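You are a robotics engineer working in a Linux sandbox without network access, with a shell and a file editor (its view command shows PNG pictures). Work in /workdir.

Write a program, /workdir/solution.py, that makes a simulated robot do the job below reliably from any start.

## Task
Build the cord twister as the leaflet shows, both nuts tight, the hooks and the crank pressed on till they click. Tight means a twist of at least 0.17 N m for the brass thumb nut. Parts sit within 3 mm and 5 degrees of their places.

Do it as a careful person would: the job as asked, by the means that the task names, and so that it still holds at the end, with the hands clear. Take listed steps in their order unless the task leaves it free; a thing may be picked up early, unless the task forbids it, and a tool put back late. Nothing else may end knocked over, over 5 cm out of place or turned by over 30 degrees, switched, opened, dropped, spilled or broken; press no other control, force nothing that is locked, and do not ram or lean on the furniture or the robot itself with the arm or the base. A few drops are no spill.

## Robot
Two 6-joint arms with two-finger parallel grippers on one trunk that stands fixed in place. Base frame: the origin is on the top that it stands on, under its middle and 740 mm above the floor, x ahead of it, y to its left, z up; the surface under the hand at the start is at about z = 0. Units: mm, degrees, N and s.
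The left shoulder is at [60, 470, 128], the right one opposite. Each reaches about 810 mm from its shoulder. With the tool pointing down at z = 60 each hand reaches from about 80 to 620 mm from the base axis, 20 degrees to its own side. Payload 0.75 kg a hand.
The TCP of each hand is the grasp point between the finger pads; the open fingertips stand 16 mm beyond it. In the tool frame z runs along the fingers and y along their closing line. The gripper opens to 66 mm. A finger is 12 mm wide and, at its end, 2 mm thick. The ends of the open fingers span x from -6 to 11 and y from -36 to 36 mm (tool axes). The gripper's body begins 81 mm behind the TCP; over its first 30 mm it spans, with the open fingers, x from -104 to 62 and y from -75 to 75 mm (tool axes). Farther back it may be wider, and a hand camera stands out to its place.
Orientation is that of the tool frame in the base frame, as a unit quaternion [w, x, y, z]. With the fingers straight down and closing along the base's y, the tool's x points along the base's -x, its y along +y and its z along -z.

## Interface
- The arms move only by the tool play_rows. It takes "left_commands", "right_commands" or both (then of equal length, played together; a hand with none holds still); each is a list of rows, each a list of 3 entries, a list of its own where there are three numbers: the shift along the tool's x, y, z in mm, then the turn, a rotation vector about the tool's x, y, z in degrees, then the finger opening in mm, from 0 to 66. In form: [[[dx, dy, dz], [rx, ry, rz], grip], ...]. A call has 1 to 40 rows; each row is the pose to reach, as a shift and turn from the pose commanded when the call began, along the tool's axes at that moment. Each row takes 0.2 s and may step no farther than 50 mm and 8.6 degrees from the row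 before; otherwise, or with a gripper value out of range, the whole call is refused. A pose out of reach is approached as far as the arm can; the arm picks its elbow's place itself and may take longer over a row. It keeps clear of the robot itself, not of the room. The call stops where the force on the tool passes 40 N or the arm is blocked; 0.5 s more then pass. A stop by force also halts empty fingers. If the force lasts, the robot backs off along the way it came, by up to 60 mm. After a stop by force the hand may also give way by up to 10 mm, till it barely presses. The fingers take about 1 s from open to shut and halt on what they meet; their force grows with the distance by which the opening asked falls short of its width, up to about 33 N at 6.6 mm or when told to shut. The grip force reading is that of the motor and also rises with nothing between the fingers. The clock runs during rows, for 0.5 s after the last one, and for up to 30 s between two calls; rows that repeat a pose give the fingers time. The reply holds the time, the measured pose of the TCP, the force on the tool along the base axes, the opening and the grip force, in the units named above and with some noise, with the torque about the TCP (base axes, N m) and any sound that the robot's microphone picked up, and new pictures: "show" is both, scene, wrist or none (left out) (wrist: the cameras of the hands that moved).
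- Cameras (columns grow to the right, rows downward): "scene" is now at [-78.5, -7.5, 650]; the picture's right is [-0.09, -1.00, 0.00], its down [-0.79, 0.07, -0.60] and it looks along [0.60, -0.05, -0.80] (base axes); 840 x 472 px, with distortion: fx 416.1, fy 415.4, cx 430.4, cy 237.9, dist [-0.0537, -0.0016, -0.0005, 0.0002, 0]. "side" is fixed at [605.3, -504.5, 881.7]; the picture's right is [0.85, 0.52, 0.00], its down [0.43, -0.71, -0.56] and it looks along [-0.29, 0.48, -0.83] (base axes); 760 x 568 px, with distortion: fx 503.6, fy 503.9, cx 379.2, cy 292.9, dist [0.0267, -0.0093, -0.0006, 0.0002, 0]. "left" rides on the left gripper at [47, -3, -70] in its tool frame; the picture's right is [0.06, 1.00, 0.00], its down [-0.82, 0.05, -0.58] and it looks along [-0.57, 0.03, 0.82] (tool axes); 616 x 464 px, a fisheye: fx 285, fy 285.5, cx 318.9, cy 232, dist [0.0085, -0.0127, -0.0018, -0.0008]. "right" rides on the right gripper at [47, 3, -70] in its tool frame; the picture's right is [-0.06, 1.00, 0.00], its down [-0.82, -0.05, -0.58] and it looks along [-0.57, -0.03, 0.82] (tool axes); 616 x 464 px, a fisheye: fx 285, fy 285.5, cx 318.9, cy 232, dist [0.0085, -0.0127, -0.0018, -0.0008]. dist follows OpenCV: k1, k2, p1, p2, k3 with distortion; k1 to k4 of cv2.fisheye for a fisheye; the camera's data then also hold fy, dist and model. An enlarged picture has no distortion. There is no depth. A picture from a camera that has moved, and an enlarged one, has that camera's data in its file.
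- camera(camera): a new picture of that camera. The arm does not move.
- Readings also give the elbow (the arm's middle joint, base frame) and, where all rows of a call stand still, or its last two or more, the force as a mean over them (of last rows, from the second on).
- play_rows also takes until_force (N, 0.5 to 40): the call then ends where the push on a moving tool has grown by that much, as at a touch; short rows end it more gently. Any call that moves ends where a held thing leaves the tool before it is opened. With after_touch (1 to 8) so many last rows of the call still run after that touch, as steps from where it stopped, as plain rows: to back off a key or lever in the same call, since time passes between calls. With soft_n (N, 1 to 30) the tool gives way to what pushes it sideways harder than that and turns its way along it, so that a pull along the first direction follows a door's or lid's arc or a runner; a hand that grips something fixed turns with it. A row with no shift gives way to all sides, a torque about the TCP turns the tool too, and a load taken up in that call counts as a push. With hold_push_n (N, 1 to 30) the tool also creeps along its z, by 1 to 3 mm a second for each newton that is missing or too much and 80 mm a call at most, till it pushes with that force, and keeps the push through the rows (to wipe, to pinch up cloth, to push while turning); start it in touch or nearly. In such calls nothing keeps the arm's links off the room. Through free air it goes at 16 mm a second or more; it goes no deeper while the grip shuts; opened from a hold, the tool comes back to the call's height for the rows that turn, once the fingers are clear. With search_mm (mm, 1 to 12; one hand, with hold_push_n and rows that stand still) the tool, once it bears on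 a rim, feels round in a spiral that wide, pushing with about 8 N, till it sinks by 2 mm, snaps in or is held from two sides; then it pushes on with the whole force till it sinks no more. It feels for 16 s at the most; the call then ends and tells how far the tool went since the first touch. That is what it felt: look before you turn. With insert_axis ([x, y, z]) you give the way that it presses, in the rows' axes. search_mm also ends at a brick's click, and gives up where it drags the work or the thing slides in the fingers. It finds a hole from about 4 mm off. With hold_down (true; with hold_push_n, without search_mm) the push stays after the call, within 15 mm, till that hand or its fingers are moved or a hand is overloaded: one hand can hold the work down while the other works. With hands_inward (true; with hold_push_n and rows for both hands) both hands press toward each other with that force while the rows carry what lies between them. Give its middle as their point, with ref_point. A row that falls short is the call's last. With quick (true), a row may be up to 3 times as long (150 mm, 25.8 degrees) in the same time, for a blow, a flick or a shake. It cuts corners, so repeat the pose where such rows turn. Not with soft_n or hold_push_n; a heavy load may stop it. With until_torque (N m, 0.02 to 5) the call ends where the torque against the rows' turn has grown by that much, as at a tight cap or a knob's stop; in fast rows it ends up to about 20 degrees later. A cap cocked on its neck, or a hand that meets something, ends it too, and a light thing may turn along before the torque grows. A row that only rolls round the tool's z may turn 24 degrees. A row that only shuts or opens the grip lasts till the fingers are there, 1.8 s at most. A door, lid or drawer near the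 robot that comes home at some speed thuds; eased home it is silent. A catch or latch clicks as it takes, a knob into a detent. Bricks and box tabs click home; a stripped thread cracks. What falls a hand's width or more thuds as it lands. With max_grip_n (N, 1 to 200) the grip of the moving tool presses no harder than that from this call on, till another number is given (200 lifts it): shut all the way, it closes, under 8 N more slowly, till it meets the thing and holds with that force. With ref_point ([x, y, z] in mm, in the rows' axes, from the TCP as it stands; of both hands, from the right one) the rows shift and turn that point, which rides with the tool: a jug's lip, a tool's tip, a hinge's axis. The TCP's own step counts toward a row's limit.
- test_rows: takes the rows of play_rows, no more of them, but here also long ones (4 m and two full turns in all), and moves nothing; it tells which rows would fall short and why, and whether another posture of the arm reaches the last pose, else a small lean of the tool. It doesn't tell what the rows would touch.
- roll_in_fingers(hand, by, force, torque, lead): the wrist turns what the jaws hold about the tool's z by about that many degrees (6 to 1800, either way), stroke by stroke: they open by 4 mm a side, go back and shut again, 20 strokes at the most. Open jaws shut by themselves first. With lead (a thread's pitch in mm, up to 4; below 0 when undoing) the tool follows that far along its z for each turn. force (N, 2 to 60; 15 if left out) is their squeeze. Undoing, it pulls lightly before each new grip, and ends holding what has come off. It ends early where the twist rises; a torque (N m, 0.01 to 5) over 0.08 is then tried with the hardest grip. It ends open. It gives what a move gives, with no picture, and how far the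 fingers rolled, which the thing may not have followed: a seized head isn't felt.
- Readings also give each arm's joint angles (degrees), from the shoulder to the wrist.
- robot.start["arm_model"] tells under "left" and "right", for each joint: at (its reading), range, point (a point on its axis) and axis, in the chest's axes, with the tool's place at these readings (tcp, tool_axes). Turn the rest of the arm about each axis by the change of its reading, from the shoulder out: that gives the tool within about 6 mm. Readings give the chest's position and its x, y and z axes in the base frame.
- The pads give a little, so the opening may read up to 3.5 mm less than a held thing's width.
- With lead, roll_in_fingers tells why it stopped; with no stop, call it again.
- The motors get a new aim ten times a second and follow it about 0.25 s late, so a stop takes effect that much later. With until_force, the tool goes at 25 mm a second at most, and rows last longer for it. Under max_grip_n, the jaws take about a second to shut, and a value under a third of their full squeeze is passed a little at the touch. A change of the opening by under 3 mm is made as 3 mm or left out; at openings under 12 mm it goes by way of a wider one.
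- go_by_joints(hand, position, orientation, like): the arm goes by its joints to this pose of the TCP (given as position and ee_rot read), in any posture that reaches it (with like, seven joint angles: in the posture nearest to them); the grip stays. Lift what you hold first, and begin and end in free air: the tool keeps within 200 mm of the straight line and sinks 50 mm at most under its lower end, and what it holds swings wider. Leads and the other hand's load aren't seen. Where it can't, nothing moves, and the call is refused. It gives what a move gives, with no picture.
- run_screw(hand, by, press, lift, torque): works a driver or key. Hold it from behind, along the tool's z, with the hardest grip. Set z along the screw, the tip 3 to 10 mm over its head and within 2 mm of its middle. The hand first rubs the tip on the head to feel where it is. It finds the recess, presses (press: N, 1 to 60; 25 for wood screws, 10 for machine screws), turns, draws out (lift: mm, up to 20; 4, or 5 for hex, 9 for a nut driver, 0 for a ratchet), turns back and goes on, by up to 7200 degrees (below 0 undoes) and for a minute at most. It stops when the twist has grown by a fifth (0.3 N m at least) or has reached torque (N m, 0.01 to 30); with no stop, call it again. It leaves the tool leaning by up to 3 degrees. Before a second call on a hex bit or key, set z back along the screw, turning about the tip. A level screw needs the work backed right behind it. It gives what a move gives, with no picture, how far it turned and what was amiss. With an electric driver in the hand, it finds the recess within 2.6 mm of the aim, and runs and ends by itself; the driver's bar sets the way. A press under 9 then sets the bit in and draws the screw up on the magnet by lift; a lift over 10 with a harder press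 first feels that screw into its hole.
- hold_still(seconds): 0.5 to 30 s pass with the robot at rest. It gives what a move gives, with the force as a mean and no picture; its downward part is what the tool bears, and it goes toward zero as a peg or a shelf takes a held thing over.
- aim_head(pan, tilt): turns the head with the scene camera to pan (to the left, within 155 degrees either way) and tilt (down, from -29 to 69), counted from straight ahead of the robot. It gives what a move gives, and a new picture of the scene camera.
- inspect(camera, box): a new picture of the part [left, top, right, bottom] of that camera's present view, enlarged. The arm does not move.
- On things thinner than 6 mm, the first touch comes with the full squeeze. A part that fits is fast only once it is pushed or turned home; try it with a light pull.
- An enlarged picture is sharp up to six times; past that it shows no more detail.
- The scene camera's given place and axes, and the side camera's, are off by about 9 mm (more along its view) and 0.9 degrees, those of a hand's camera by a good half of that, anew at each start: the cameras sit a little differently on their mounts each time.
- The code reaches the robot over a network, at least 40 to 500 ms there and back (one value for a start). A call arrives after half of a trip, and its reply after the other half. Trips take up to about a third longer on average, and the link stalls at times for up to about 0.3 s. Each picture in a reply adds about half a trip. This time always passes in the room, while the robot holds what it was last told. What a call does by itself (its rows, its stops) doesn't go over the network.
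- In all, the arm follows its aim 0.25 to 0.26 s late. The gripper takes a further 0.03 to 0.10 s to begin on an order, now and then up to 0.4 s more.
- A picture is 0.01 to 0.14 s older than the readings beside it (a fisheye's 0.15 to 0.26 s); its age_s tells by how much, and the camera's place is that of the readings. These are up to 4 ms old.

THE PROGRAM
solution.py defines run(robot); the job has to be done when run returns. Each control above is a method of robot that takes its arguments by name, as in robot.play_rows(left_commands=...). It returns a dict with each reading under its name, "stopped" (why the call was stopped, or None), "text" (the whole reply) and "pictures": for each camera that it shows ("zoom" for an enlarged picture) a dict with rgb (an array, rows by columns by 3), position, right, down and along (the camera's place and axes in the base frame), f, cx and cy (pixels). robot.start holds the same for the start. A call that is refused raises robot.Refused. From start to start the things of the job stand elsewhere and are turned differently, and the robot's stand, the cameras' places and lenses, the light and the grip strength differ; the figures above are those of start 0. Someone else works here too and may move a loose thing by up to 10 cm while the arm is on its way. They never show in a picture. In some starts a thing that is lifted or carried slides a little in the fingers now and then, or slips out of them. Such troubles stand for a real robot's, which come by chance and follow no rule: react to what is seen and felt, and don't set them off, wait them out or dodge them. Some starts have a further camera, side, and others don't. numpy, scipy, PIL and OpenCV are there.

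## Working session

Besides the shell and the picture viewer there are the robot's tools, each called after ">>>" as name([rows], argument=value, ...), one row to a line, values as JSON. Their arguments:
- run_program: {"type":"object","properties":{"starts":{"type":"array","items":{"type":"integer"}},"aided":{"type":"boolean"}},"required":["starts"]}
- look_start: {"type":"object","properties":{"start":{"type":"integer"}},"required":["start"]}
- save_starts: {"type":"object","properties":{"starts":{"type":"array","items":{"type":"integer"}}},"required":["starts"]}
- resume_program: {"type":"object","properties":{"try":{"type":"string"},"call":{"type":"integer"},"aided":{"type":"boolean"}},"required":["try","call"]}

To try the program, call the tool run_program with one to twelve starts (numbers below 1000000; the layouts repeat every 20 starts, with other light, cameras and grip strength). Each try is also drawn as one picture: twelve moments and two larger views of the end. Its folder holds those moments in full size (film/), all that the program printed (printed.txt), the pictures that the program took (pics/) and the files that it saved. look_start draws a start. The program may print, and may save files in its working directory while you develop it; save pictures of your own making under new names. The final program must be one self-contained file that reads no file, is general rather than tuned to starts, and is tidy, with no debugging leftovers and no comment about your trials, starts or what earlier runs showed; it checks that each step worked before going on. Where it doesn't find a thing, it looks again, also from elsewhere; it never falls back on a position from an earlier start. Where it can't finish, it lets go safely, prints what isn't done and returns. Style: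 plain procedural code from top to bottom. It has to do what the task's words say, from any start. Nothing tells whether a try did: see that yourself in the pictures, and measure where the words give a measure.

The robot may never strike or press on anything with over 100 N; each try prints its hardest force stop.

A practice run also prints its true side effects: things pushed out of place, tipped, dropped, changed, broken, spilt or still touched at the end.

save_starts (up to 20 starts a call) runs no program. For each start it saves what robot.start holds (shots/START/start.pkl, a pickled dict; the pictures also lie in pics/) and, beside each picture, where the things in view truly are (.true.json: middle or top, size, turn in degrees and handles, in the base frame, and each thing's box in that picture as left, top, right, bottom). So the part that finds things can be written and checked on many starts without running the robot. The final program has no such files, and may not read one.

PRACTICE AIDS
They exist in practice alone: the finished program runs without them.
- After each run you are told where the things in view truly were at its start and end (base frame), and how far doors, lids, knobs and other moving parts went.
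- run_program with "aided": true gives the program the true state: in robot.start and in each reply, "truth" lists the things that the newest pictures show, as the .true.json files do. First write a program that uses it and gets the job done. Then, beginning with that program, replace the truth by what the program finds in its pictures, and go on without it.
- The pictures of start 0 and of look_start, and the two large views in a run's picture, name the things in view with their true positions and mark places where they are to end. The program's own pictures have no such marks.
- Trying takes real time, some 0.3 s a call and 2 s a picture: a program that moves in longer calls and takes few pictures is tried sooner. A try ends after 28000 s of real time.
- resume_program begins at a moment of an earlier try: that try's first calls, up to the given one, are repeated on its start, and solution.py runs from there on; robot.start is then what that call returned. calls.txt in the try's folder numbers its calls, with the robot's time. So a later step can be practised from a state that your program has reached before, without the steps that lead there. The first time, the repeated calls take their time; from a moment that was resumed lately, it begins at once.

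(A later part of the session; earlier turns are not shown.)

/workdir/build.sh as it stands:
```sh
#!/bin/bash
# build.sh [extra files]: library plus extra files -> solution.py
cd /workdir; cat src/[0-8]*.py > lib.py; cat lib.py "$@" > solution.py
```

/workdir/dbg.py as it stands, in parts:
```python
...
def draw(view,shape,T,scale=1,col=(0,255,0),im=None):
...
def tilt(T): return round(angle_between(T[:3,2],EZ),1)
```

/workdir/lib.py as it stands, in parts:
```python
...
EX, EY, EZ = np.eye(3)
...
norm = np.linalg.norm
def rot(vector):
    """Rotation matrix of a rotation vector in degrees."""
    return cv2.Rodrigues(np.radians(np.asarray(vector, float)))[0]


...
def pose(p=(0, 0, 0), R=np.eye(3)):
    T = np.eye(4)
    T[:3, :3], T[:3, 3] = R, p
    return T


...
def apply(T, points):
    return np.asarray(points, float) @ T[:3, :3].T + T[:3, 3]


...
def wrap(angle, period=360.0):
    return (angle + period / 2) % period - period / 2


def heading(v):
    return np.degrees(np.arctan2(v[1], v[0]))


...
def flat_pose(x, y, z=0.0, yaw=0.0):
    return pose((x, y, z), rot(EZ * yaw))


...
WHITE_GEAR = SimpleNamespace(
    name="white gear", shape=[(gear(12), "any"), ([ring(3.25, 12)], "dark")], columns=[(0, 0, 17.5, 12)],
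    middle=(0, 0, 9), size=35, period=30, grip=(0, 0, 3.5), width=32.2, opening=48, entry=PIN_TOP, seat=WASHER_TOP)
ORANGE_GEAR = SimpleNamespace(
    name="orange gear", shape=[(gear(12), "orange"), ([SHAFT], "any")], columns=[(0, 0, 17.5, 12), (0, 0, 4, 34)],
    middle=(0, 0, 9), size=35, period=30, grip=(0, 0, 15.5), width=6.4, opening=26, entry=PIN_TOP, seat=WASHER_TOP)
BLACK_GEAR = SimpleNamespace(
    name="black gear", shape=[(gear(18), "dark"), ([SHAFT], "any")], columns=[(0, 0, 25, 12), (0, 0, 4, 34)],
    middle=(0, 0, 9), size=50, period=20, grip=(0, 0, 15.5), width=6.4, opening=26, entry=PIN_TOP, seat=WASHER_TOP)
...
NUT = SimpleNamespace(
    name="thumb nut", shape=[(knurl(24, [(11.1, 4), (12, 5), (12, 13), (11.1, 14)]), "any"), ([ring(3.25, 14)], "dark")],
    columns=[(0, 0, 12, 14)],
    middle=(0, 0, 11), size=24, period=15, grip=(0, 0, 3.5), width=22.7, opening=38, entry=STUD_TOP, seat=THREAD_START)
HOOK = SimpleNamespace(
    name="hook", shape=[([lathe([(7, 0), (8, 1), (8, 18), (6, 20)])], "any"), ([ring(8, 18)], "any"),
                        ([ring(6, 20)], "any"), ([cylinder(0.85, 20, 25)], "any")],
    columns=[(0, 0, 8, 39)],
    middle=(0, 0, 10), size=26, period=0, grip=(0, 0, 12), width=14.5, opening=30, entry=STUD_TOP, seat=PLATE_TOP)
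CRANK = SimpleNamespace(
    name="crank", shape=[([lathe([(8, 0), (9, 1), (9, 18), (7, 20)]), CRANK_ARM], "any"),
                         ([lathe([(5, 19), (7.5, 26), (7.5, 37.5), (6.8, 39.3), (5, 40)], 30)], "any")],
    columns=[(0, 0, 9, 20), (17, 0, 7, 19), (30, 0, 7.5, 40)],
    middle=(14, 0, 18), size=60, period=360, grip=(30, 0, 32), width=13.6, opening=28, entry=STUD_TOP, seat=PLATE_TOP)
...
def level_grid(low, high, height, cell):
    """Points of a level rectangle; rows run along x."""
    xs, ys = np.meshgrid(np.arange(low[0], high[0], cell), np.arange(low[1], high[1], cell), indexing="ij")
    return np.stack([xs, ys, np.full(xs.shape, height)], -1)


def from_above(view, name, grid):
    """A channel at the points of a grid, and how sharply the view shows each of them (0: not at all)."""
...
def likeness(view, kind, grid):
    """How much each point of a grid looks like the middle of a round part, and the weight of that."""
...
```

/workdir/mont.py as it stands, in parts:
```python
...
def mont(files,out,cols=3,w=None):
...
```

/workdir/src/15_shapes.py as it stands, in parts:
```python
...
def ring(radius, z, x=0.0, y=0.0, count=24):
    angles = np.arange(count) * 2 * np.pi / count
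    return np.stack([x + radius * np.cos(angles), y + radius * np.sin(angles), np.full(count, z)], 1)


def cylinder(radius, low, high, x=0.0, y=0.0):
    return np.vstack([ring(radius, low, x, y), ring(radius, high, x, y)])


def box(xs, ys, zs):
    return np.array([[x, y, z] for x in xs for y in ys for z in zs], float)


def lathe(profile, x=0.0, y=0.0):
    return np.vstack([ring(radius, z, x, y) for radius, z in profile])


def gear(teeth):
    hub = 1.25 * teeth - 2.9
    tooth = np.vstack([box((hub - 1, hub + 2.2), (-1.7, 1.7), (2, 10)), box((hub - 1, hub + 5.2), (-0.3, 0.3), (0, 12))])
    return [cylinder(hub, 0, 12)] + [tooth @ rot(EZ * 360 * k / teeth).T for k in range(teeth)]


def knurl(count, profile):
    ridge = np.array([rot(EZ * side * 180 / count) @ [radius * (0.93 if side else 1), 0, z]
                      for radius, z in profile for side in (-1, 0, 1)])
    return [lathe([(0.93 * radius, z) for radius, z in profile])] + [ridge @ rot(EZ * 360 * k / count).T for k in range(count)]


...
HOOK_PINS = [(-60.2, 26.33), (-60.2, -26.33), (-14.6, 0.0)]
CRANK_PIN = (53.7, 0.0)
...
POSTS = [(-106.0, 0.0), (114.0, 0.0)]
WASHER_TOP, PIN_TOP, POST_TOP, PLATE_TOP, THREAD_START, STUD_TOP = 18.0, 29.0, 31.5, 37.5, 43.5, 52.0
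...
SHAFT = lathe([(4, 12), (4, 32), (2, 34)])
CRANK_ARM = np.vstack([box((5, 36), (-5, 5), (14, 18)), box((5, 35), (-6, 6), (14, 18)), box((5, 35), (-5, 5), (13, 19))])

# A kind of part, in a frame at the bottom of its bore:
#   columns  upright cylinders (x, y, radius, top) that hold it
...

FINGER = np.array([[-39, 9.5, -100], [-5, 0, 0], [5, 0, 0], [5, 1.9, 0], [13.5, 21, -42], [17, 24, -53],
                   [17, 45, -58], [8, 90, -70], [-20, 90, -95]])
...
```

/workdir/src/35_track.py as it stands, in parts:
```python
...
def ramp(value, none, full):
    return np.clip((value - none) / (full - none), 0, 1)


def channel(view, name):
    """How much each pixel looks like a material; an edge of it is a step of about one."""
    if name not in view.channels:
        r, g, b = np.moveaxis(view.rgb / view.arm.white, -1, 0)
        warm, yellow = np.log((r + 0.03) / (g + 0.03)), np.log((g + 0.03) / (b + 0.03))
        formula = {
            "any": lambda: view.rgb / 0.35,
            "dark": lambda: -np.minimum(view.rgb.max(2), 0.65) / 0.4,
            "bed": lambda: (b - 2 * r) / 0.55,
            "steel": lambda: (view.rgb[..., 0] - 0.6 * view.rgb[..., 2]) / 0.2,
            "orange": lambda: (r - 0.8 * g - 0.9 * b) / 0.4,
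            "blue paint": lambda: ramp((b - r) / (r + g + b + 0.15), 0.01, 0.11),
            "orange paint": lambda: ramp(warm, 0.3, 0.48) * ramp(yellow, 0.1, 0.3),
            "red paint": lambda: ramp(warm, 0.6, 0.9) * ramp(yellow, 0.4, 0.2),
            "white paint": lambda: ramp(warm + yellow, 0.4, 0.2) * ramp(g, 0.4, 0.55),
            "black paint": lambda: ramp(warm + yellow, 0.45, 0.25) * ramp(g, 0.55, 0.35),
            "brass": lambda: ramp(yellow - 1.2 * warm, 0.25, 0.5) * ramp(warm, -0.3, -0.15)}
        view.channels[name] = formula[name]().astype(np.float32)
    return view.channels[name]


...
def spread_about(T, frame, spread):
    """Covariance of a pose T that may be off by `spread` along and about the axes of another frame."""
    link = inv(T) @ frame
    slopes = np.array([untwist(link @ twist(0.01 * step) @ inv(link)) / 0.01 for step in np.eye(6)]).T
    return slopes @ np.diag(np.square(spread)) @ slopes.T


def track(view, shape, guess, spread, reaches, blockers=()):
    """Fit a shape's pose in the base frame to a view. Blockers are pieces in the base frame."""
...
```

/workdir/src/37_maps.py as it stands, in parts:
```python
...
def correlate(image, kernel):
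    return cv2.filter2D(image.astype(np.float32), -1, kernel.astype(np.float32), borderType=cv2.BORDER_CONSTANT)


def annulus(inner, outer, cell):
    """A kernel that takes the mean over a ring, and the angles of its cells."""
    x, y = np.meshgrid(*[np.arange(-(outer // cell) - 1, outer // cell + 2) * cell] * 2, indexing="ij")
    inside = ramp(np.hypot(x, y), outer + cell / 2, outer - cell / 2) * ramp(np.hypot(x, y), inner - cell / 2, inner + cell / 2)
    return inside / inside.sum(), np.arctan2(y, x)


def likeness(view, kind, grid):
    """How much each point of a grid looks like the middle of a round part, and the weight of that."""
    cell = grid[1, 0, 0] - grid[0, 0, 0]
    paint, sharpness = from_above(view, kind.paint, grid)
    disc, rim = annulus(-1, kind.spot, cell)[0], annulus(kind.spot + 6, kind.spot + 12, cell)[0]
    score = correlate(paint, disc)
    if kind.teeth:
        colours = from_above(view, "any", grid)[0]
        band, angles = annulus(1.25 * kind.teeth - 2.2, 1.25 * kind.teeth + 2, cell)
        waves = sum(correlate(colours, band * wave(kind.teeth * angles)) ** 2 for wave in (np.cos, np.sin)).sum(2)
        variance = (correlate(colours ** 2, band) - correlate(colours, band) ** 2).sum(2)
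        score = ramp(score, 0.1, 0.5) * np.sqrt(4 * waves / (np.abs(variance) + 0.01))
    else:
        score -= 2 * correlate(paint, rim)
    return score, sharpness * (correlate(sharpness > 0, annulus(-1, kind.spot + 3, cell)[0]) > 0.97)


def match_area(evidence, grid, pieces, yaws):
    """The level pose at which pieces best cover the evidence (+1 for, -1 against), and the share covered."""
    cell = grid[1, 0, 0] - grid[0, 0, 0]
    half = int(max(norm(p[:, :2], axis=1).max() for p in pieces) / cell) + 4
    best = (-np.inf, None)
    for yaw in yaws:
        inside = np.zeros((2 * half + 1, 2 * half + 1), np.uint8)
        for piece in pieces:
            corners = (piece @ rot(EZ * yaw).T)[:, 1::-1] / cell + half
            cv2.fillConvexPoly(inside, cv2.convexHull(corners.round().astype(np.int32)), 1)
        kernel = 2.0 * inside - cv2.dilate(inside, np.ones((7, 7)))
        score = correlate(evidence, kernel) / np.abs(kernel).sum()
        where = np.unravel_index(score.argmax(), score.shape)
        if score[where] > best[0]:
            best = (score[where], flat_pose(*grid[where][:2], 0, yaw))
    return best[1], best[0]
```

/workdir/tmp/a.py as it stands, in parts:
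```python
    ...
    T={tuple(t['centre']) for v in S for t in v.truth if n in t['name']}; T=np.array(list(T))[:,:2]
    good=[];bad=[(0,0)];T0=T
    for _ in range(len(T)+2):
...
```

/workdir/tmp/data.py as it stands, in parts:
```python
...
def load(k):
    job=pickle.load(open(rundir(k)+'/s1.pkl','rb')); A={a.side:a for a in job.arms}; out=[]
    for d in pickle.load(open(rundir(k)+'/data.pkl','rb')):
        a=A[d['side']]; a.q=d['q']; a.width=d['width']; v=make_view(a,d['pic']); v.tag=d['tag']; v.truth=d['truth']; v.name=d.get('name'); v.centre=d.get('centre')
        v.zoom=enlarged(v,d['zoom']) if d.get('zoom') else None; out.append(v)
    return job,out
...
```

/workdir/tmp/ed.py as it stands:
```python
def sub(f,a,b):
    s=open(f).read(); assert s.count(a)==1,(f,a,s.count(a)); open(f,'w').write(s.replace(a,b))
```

```bash
cd /workdir && sed -i 's/bad=\[(0,0)\]/bad=[(0,[])]/' tmp/a.py && time ./py tmp/a.py
```

```text
 0 | 2/2 0.58 0.15 | 5/3 0.00 0.00 | 1/1 0.55 0.15 | 2/2 0.90 0.00 | 3/3 0.64 0.00 | 1/1 0.40 0.48 [10, -45]
 1 | 2/2 0.59 0.00 | 5/3 0.00 0.00 | 1/1 0.51 0.09 | 2/2 0.46 0.00 | 3/3 0.63 0.00 | 1/1 0.58 0.29 
 2 | 3/2 0.23 0.40 [258, 404]| 5/3 0.00 0.00 | 1/1 0.69 0.16 | 2/2 0.62 0.00 | 3/3 0.70 0.01 | 1/1 0.35 0.41 [199, -90]
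 3 | 3/2 0.18 0.27 [376, 372]| 3/3 0.11 0.02 | 1/1 0.20 0.14 [199, 62]| 2/2 0.78 0.00 | 3/3 0.68 0.04 | 1/1 0.65 0.51 [199, 64]
 4 | 3/2 0.15 0.15 [258, 101]| 4/3 0.00 0.00 | 1/1 0.46 0.12 | 2/2 0.78 0.00 | 3/3 0.67 0.00 | 1/1 0.60 0.29 
 5 | 2/2 0.27 0.24 [379, 396]| 3/3 0.17 0.00 | 1/1 0.20 0.09 | 2/2 0.77 0.00 | 3/3 0.71 0.00 | 0/1 0.00 0.46 [10, -45]
 6 | 2/2 0.63 0.22 | 3/3 0.22 0.00 | 1/1 0.49 0.12 | 2/2 0.72 0.00 | 3/3 0.67 0.00 | 0/1 0.00 0.44 [10, -43]
 7 | 2/2 0.39 0.19 | 3/3 0.16 0.02 | 1/1 0.25 0.15 | 2/2 0.68 0.00 | 3/3 0.69 0.01 | 0/1 0.00 0.48 [10, -43]
 8 | 2/2 0.34 0.19 | 3/3 0.17 0.02 | 1/1 0.65 0.20 | 2/2 0.90 0.00 | 3/3 0.79 0.00 | 1/1 0.70 0.39 
 9 | 2/2 0.58 0.00 | 3/3 0.20 0.04 | 1/1 0.73 0.18 | 2/2 0.37 0.00 | 3/3 0.68 0.02 | 1/1 0.70 0.50 [10, -46]
10 | 2/2 0.33 0.21 | 3/3 0.16 0.05 | 1/1 0.62 0.17 | 2/2 0.75 0.00 | 3/3 0.63 0.01 | 0/1 0.00 0.53 [196, 48]
11 | 2/2 0.32 0.17 | 5/3 0.00 0.00 | 1/1 0.18 0.12 | 2/2 0.36 0.01 | 3/3 0.61 0.01 | 1/1 0.56 0.38 
12 | 2/2 0.52 0.26 | 4/3 0.01 0.00 | 1/1 0.33 0.18 | 2/2 0.72 0.00 | 3/3 0.64 0.00 | 1/1 0.43 0.55 [10, -48]
13 | 3/2 0.23 0.29 [333, 393]| 3/3 0.11 0.00 | 1/1 0.32 0.11 | 2/2 0.48 0.00 | 3/3 0.67 0.00 | 1/1 0.51 0.46 [10, -43]
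14 | 2/2 0.56 0.00 | 3/3 0.16 0.01 | 1/1 0.60 0.12 | 2/2 0.41 0.00 | 3/3 0.65 0.01 | 0/1 0.00 0.41 [493, -177]
15 | 2/2 0.46 0.27 | 5/3 0.00 0.00 | 1/1 0.28 0.13 | 2/2 0.80 0.00 | 3/3 0.68 0.00 | 0/1 0.00 0.33 [549, 88]
16 | 1/2 0.71 0.26 | 4/3 0.00 0.00 | 1/1 0.40 0.19 | 2/2 0.48 0.00 | 3/3 0.67 0.01 | 1/1 0.39 0.47 [10, -40]
17 | 2/2 0.29 0.21 [279, 426]| 4/3 0.00 0.01 [273, 557]| 1/1 0.65 0.17 | 2/2 0.86 0.00 | 3/3 0.78 0.01 | 1/1 0.70 0.41 
18 | 3/2 0.19 0.23 [300, 363]| 3/3 0.11 0.02 | 1/1 0.51 0.11 | 2/2 0.39 0.01 | 3/3 0.65 0.02 | 1/1 0.47 0.52 [10, -49]
19 | 3/2 0.30 0.39 [382, 462]| 5/3 0.00 0.00 | 1/1 0.48 0.13 | 2/2 0.74 0.00 | 3/3 0.71 0.01 | 0/1 0.00 0.44 [195, -28]
real	0m44.478s
user	0m44.697s
sys	0m0.631s
```

```bash
cd /workdir && cat > tmp/a.py <<'E'
from tmp.data import *
import time,sys
K={'white gear':(WHITE_GEAR,'white paint',12,12,16),'orange hook':(ORANGE_GEAR,'orange paint',12,12,16),'black gear':(BLACK_GEAR,'black paint',19,18,16),'nut':(NUT,'brass',11,0,15),'red hook':(HOOK,'red paint',9,0,12),'crank':(CRANK,'black paint',10,0,12)}
ims=[]
for k,n in ((5,'white gear'),(5,'orange hook'),(5,'black gear'),(5,'crank'),(16,'white gear'),(14,'crank')):
    job,V=load(k); kind,kind.paint,kind.spot,kind.teeth,h=K[n] if 0 else (lambda t:t)(K[n])
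    kind=K[n][0]; kind.paint,kind.spot,kind.teeth,h=K[n][1:]
    side='left' if kind.teeth else 'right'; S=[v for v in V if v.tag=='survey' and v.arm.side==side]
    g=level_grid((150,100 if side=='left' else -500),(550,550 if side=='left' else -50),h,1.5)
    L=[likeness(v,kind,g) for v in S]; sc=sum(a*w**2 for a,w in L)/(sum(w**2 for a,w in L)+.05)
    G=lambda a:cv2.cvtColor((np.clip(a,0,1)*255).astype(np.uint8),cv2.COLOR_GRAY2BGR)
    ims+=[(np.clip(from_above(S[0],'any',g)[0]*.35,0,1)[...,::-1]*255).astype(np.uint8),G(from_above(S[0],kind.paint,g)[0]),G(L[0][0]),G(L[1][0]*(L[1][1]>0)),G(L[3][0]*(L[3][1]>0)),G(sc)]
mont(ims,'tmp/m.png',6)
E
./py tmp/a.py
```

```text
(no output)
```

View /workdir/tmp/m.png

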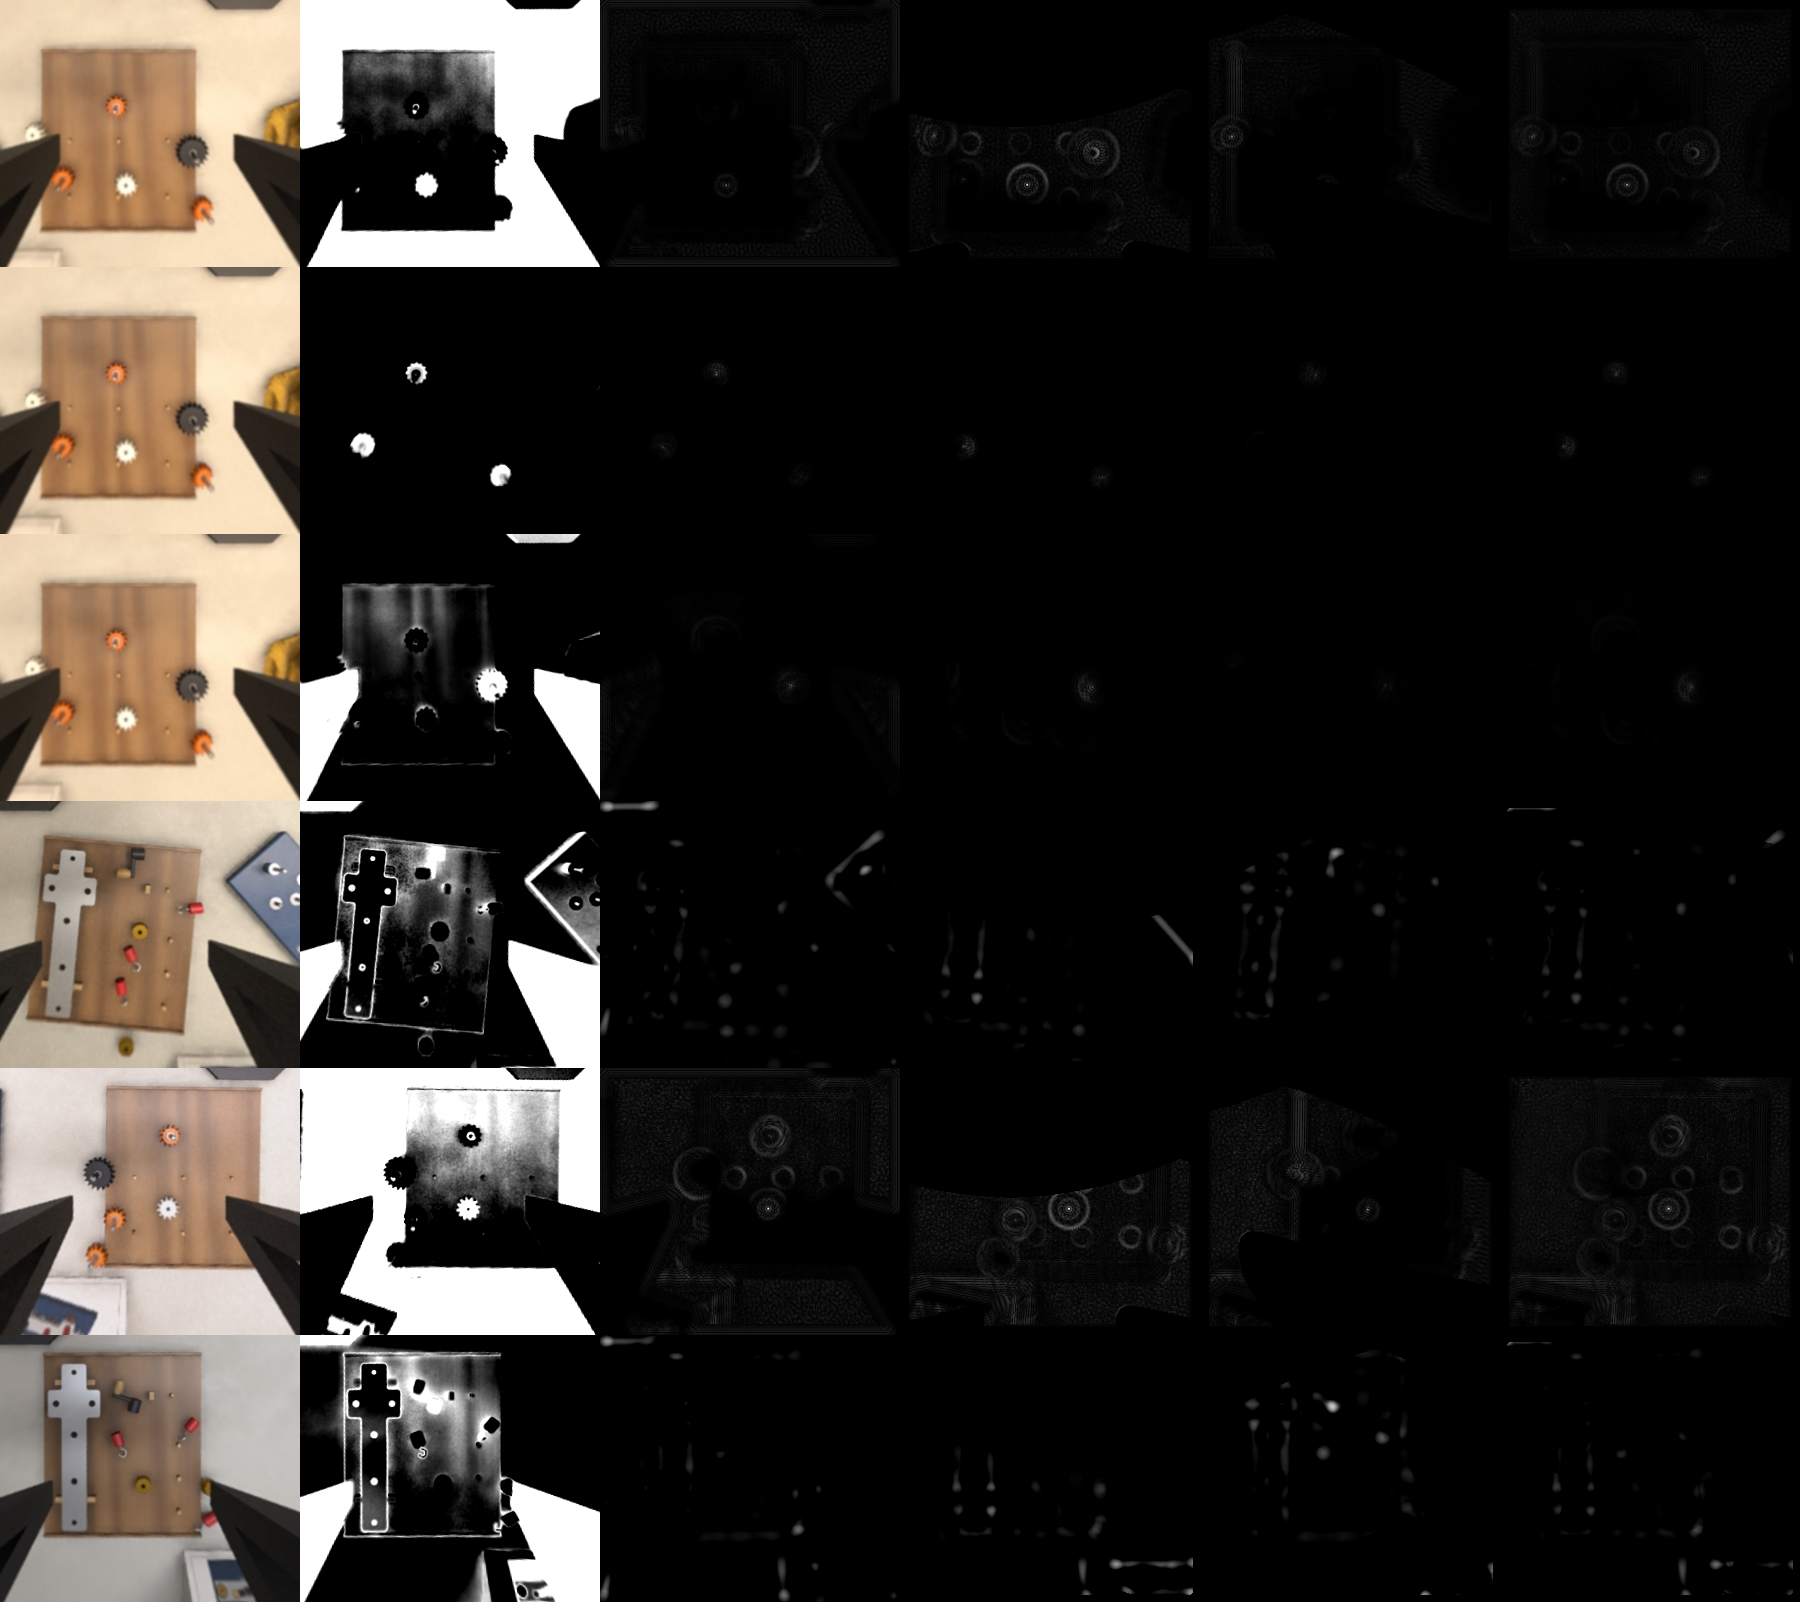

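```bash
cd /workdir && python3 - <<'E'
exec(open('tmp/ed.py').read())
f='src/35_track.py'
sub(f,'''            "white paint": lambda: ramp(warm + yellow, 0.4, 0.2) * ramp(g, 0.4, 0.55),
            "black paint": lambda: ramp(warm + yellow, 0.45, 0.25) * ramp(g, 0.55, 0.35),''','''            "white paint": lambda: ramp(np.abs(warm + yellow), 0.35, 0.2) * ramp(g, 0.4, 0.6),
            "black paint": lambda: ramp(np.abs(warm + yellow + 0.05), 0.3, 0.2) * ramp(g, 0.58, 0.36),''')
f='src/37_maps.py'
s=open(f).read(); i=s.index('def likeness'); j=s.index('def match_area')
open(f,'w').write(s[:i]+'''def likeness(view, kind, grid):
    """How much each point of a grid looks like the middle of a part: a spot of its colour, or a ring of teeth."""
    cell = grid[1, 0, 0] - grid[0, 0, 0]
    paint, sharpness = from_above(view, kind.paint, grid)
    spot = correlate(paint * (sharpness > 0), annulus(-1, kind.spot, cell)[0])
    if kind is not WHITE_GEAR:
        return spot - 1.5 * correlate(paint, annulus(kind.spot + 8, kind.spot + 14, cell)[0])
    colours = from_above(view, "any", grid)[0]
    band, angles = annulus(12.8, 17, cell)
    waves = sum(correlate(colours, band * wave(12 * angles)) ** 2 for wave in (np.cos, np.sin)).sum(2)
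    variance = (correlate(colours ** 2, band) - correlate(colours, band) ** 2).sum(2)
    whole = correlate(sharpness > 0, band) > 0.97
    return whole * ramp(spot, 0.3, 0.7) * np.sqrt(5 * waves / (np.abs(variance) + 0.01))


'''+s[j:])
E
./build.sh dev/log.py dev/t11.py
cat > tmp/a.py <<'E'
from tmp.data import *
import time
K={'white gear':(WHITE_GEAR,'white paint',12,16),'orange hook':(ORANGE_GEAR,'orange paint',15,14),'black gear':(BLACK_GEAR,'black paint',22,14),'nut':(NUT,'brass',11,15),'red hook':(HOOK,'red paint',9,12),'crank':(CRANK,'black paint',10,12)}
for k in range(20):
  job,V=load(k); s=f'{k:2d} '
  for n,(kind,kind.paint,kind.spot,h) in K.items():
    side='left' if 'gear' in kind.name else 'right'; S=[v for v in V if v.tag=='survey' and v.arm.side==side]
    g=level_grid((0,-100 if side=='left' else -600),(600,600 if side=='left' else 100),h,1.2)
    sc=np.max([likeness(v,kind,g)*(from_above(v,'dark',g)[1]>.35) for v in S],0)
    for c,r in (((18,0),75),((60,470),125),((60,-470),125)): sc[norm(g[...,:2]-c,axis=2)<r]=0
    T=np.array(list({tuple(t['centre']) for v in S for t in v.truth if n in t['name']}))[:,:2]
    good=[]
    for t in T:
      d=norm(g[...,:2]-t,axis=2); good.append(sc[d<30].max()); 
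    for t in T: sc[norm(g[...,:2]-t,axis=2)<45]=0
    p=g[np.unravel_index(sc.argmax(),sc.shape)][:2].astype(int)
    s+=f'| {min(good):.2f} {sc.max():.2f} '+(str(p) if sc.max()>.7*min(good) else '')
  print(s)
E
./py tmp/a.py
```

```text
 0 | 0.90 0.22 | 0.88 0.06 | 0.95 0.43 | 0.96 0.00 | 0.87 0.00 | 0.88 0.57 
 1 | 0.81 0.20 | 0.47 0.01 | 0.96 0.51 | 0.97 0.00 | 0.75 0.00 | 0.81 0.60 [ 8 86]
 2 | 1.13 0.32 | 0.67 0.06 | 0.57 0.34 | 0.93 0.00 | 0.78 0.02 | 0.82 0.58 
 3 | 0.64 0.54 [376 372]| 0.57 0.12 | 0.92 0.51 | 0.97 0.00 | 0.73 0.01 | 0.75 0.64 [ 8 85]
 4 | 0.77 0.22 | 0.76 0.03 | 0.97 0.41 | 0.90 0.00 | 0.86 0.00 | 0.86 0.76 [436  24]
 5 | 0.57 0.43 [375 395]| 0.86 0.07 | 0.91 0.39 | 0.88 0.00 | 0.86 0.00 | 0.88 0.59 
 6 | 1.08 0.27 | 0.91 0.03 | 0.82 0.30 | 0.83 0.00 | 0.80 0.00 | 0.86 0.58 
 7 | 0.86 0.31 | 0.27 0.13 | 0.93 0.49 | 0.97 0.00 | 0.90 0.00 | 0.89 0.59 
 8 | 0.55 0.38 | 0.81 0.12 | 0.96 0.41 | 0.96 0.00 | 0.88 0.00 | 0.80 0.63 [ 9 90]
 9 | 0.99 0.40 | 0.68 0.15 | 0.82 0.38 | 0.94 0.00 | 0.78 0.01 | 0.82 0.48 
10 | 0.55 0.35 | 0.85 0.20 | 0.91 0.51 | 0.89 0.00 | 0.96 0.00 | 0.83 0.47 
11 | 0.48 0.24 | 0.69 0.00 | 0.91 0.47 | 0.95 0.01 | 0.73 0.00 | 0.76 0.43 
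12 | 0.85 0.32 | 0.49 0.06 | 0.87 0.34 | 0.87 0.00 | 0.86 0.00 | 0.84 0.52 
13 | 0.95 0.56 | 0.69 0.05 | 0.77 0.40 | 0.95 0.00 | 0.89 0.00 | 0.85 0.62 [ 8 90]
14 | 1.10 0.31 | 0.81 0.11 | 0.89 0.32 | 0.95 0.00 | 0.84 0.00 | 0.88 0.59 
15 | 0.79 0.43 | 0.75 0.07 | 0.80 0.47 | 0.87 0.00 | 0.84 0.00 | 0.85 0.70 [464 -41]
16 | 0.29 0.34 [552 231]| 0.70 0.00 | 0.94 0.30 | 0.97 0.00 | 0.85 0.01 | 0.73 0.54 [ 8 86]
17 | 0.44 0.35 [505 -21]| 0.88 0.10 | 0.80 0.37 | 0.96 0.00 | 0.84 0.00 | 0.80 0.61 [400  -4]
18 | 0.71 0.25 | 0.59 0.18 | 0.88 0.40 | 0.95 0.03 | 0.90 0.03 | 0.80 0.47 
19 | 1.00 0.28 | 0.82 0.04 | 0.62 0.38 | 0.86 0.00 | 0.83 0.00 | 0.88 0.62 
```

```bash
cd /workdir && python3 - <<'E'
s=open('src/15_shapes.py').read()
i=s.index('# A kind of part'); j=s.index('FINGER = ')
s=s[:i]+'''UPRIGHT = [np.eye(3)]
ASKEW = [rot(rot(EZ * way) @ EX * 35) for way in range(0, 360, 60)]
LYING = [rot(EZ * way) @ rot(EY * 90) for way in range(0, 360, 30)]

# A kind of part, in a frame at the bottom of its bore:
#   columns  upright cylinders (x, y, radius, top) that hold it
#   paint    the channel that shows it, as a spot of radius `spot` round the point `middle`
#   rests    the ways in which it may lie, and size how much of the table a close view of it takes in
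#   period   the turn after which it looks the same
#   grip     the point that the pads hold, the tips reaching `depth` beyond it
#   width    what the fingers read there, and opening how far they open for it
#   entry    the height at which its bore meets its pin, and seat where it ends

WHITE_GEAR = SimpleNamespace(
    name="white gear", shape=[(gear(12), "any"), ([ring(3.25, 12)], "dark")], columns=[(0, 0, 17.5, 12)],
    paint="white paint", spot=12, middle=(0, 0, 11), rests=UPRIGHT + ASKEW, size=65, period=30,
    grip=(0, 0, 6), depth=2.5, width=32.2, opening=48, entry=PIN_TOP, seat=WASHER_TOP)
ORANGE_GEAR = SimpleNamespace(
    name="orange gear", shape=[(gear(12), "orange"), ([SHAFT], "any")], columns=[(0, 0, 17.5, 12), (0, 0, 4, 34)],
    paint="orange paint", spot=15, middle=(0, 0, 7), rests=UPRIGHT + ASKEW, size=65, period=30,
    grip=(0, 0, 20), depth=4.5, width=6.4, opening=26, entry=PIN_TOP, seat=WASHER_TOP)
BLACK_GEAR = SimpleNamespace(
    name="black gear", shape=[(gear(18), "dark"), ([SHAFT], "any")], columns=[(0, 0, 25, 12), (0, 0, 4, 34)],
    paint="black paint", spot=22, middle=(0, 0, 7), rests=UPRIGHT + ASKEW, size=80, period=20,
    grip=(0, 0, 20), depth=4.5, width=6.4, opening=26, entry=PIN_TOP, seat=WASHER_TOP)
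PLATE = SimpleNamespace(
    name="cover plate",
    shape=[([box((-118, 126), (-18.1, 18.1), (0, 6)), box((-80.3, -40.1), (-38.3, 38.3), (0, 6))], "any"),
           ([ring(4.75, 6, *p) for p in HOOK_PINS + [CRANK_PIN, POSTS[0]]] + [ring(3.7, 6, *POSTS[1])], "any")],
    columns=[(x, 0, 18, 6) for x in range(-100, 109, 16)] + [(-60, 20, 20, 6), (-60, -20, 20, 6)],
    paint=None, spot=40, middle=(0, 0, 6), rests=UPRIGHT, size=300, period=360,
    grip=(-3, 0, 3), depth=5, width=35.2, opening=54, entry=STUD_TOP, seat=POST_TOP)
NUT = SimpleNamespace(
    name="thumb nut", shape=[(knurl(24, [(11.1, 4), (12, 5), (12, 13), (11.1, 14)]), "any"), ([ring(3.25, 14)], "dark")],
    columns=[(0, 0, 12, 14)],
    paint="brass", spot=11, middle=(0, 0, 9), rests=UPRIGHT + ASKEW, size=55, period=15,
    grip=(0, 0, 9), depth=5, width=22.7, opening=38, entry=STUD_TOP, seat=THREAD_START)
HOOK = SimpleNamespace(
    name="hook", shape=[([lathe([(7, 0), (8, 1), (8, 18), (6, 20)])], "red"), ([ring(8, 18)], "any"),
                        ([ring(6, 20)], "any"), ([cylinder(0.85, 20, 25)], "any")],
    columns=[(0, 0, 8, 39)],
    paint="red paint", spot=9, middle=(0, 0, 10), rests=LYING + UPRIGHT, size=70, period=0,
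    grip=(0, 0, 12), depth=2.5, width=14.5, opening=30, entry=STUD_TOP, seat=PLATE_TOP)
CRANK = SimpleNamespace(
    name="crank", shape=[([lathe([(8, 0), (9, 1), (9, 18), (7, 20)]), CRANK_ARM], "any"),
                         ([lathe([(5, 19), (7.5, 26), (7.5, 37.5), (6.8, 39.3), (5, 40)], 30)], "any")],
    columns=[(0, 0, 9, 20), (17, 0, 7, 19), (30, 0, 7.5, 40)],
    paint="black paint", spot=10, middle=(1, 0, 11), size=105, period=360,
    rests=[R @ rot(EZ * side) for R in LYING for side in (90, -90)],
    grip=(30, 0, 32), depth=2.5, width=13.6, opening=28, entry=STUD_TOP, seat=PLATE_TOP)

'''+s[j:]
open('src/15_shapes.py','w').write(s)
exec(open('tmp/ed.py').read())
sub('src/35_track.py','''            "blue paint"''','''            "red": lambda: (r - 1.6 * g) / 0.5,
            "blue paint"''')
E
cat > src/45_find.py <<'E'


# ---------------------------------------------------------------- finding parts

def extent(kind, T):
    return apply(T, np.vstack([piece for pieces, _ in kind.shape for piece in pieces]))


def fit_resting(view, kind, point):
    """The pose of a part whose middle is seen at a point, however it lies."""
    def fit(T, spread, reaches):
        return track(view, kind.shape, T, spread_about(T, pose(apply(T, kind.middle)), spread), reaches)

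    starts = [pose(point, R) @ pose(-np.array(kind.middle)) for R in kind.rests]
    rough = [fit(T, (3, 3, 3, 12, 12, 15), (7, 5, 3, 2)) for T in starts]
    phases = np.arange(3) * kind.period / 3 if 0 < kind.period < 360 else [0]
    fits = [fit(f.pose @ flat_pose(0, 0, 0, phase), (2, 2, 4, 10, 10, 10), (3, 2, 1.5, 1, 1))
            for f in sorted(rough, key=lambda f: -f.support)[:3] for phase in phases]
    return max(fits, key=lambda f: f.support)
E
./build.sh dev/log.py dev/t11.py
cat > tmp/a.py <<'E'
from tmp.data import *
import time,sys
K={'white':WHITE_GEAR,'orange':ORANGE_GEAR,'black gear':BLACK_GEAR,'nut':NUT,'red':HOOK,'crank':CRANK}
ims=[];R=[]
for k in range(20):
  job,V=load(k)
  for v in V:
    if v.zoom is None: continue
    n=[n for n in K if n in v.name][0]; kind=K[n]
    if n not in sys.argv[1:]: continue
    t=min((t for t in v.truth if t['name']==v.name),key=lambda t:norm(np.array(t['centre'])-v.centre))
    c=np.array(t['centre'][:2]); g=level_grid(c-70,c+70,13,1.); sc=likeness(v,kind,g); sc[norm(g[...,:2]-c,axis=2)>(35 if n=='crank' else 24)]=-1
    p=g[np.unravel_index(sc.argmax(),sc.shape)]; t0=time.time()
    f=fit_resting(v.zoom,kind,p); E=extent(kind,f.pose)
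    e=wrap(heading(f.pose[:,2])-t['yaw']+90) if n in('red','crank') else 0
    R.append((f.support,f"{k} {n} sc {sc.max():.2f} sup {f.support:.2f} low {E[:,2].min():.1f} tilt {tilt(f.pose)} true {t['tilt']} z {t['centre'][2]} yawerr {e:.0f} t{time.time()-t0:.1f}",abs(e)>12 or abs(tilt(f.pose)-t['tilt'])>5 and n not in('red','crank')))
    im=cv2.resize(draw(v.zoom,kind.shape,f.pose),(200,200),interpolation=cv2.INTER_AREA); cv2.putText(im,f'{k} {f.support:.2f}',(2,14),0,.5,(0,200,0),1); ims.append(im)
S=np.array([r[0] for r in R]); print(np.percentile(S,[0,10,50,90]))
for i,r in enumerate(R):
  if r[2] or r[0]<=np.sort(S)[5]: print(r[1])
mont([ims[i] for i in np.argsort(S-np.array([r[2] for r in R]))[:24]],'tmp/m.png',8)
E
./py tmp/a.py red crank
```

```text
[0.34 0.53 0.89 0.95]
1 crank sc 0.77 sup 0.34 low -0.9 tilt 69.8 true 90 z 11.0 yawerr 4 t0.3
5 crank sc 0.76 sup 0.47 low -3.8 tilt 90.4 true 89 z 14.0 yawerr -89 t0.3
9 crank sc 0.82 sup 0.38 low 0.4 tilt 88.2 true 89 z 8.0 yawerr 179 t0.3
12 crank sc 0.68 sup 0.37 low 5.0 tilt 85.2 true 95 z 12.0 yawerr 179 t0.3
14 crank sc 0.79 sup 0.45 low 0.3 tilt 79.0 true 89 z 14.0 yawerr 5 t0.3
17 crank sc 0.27 sup 0.42 low -0.7 tilt 89.2 true 90 z 13.0 yawerr -1 t0.3
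19 red sc 0.88 sup 0.89 low 3.3 tilt 109.2 true 109 z 10.0 yawerr -17 t0.2
19 crank sc 0.43 sup 0.40 low 8.1 tilt 93.3 true 89 z 14.0 yawerr -90 t0.3
```

View /workdir/tmp/m.png

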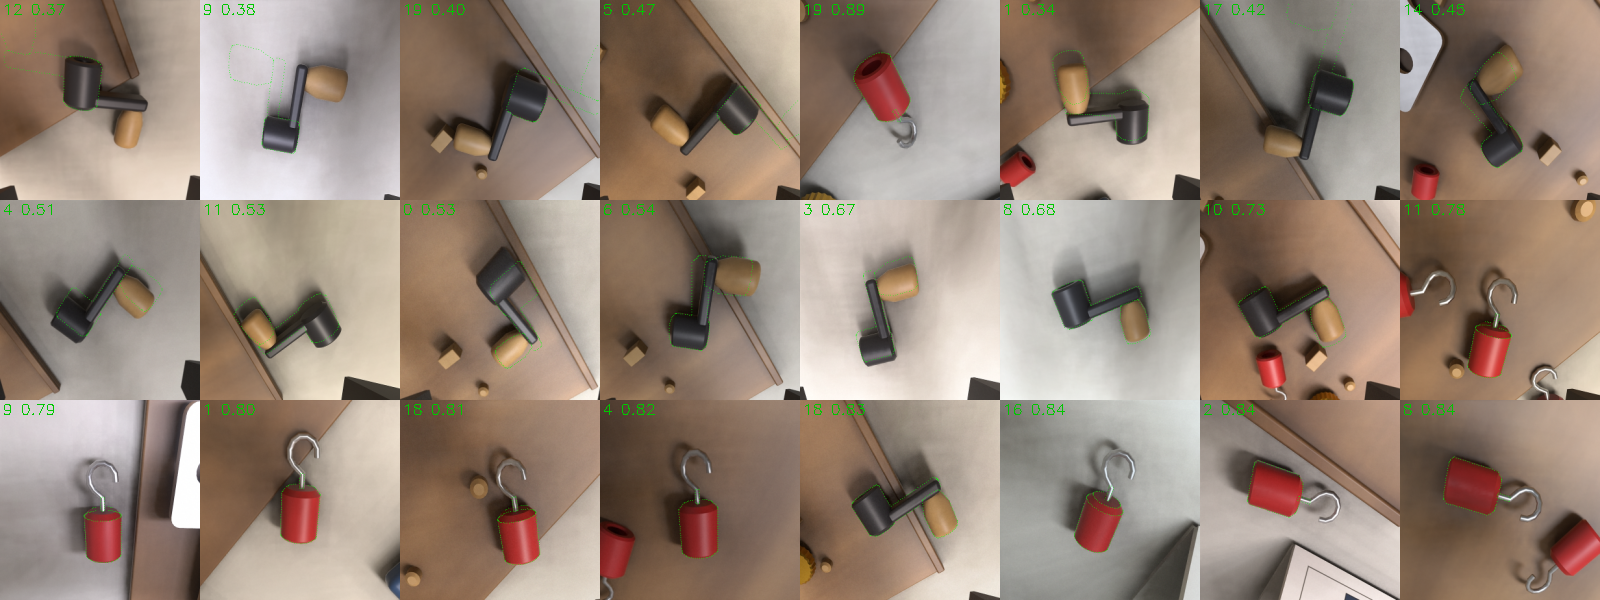

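```bash
cd /workdir && cp tmp/a.py tmp/fitall.py && python3 - <<'E'
exec(open('tmp/ed.py').read())
f='src/15_shapes.py'
sub(f,'''(7, 20)]), CRANK_ARM], "any")''','''(7, 20)]), CRANK_ARM], "dark")''')
sub(f,'''rests=[R @ rot(EZ * side) for R in LYING for side in (90, -90)]''','''rests=[rot(EZ * more) @ R @ rot(EZ * side) for R in LYING for more in (0, 10, 20) for side in (90, -90)]''')
sub('src/35_track.py','''* ramp(g, 0.58, 0.36),''','''* ramp(r / np.percentile(r, 85), 0.66, 0.45),''')
E
./build.sh dev/log.py dev/t11.py; ./py tmp/fitall.py crank
```

```text
[0.38 0.59 0.76 0.84]
0 crank sc 0.56 sup 0.60 low 1.8 tilt 81.8 true 89 z 14.0 yawerr 0 t0.9
1 crank sc 0.79 sup 0.42 low 4.2 tilt 91.4 true 90 z 11.0 yawerr 0 t0.9
5 crank sc 0.84 sup 0.72 low 5.1 tilt 89.9 true 89 z 14.0 yawerr -1 t0.9
8 crank sc 0.79 sup 0.64 low -5.8 tilt 77.0 true 89 z 8.0 yawerr -0 t0.8
16 crank sc 0.71 sup 0.70 low 5.6 tilt 88.1 true 89 z 16.0 yawerr -1 t0.8
19 crank sc 0.68 sup 0.38 low 3.4 tilt 98.4 true 89 z 14.0 yawerr -1 t0.8
```

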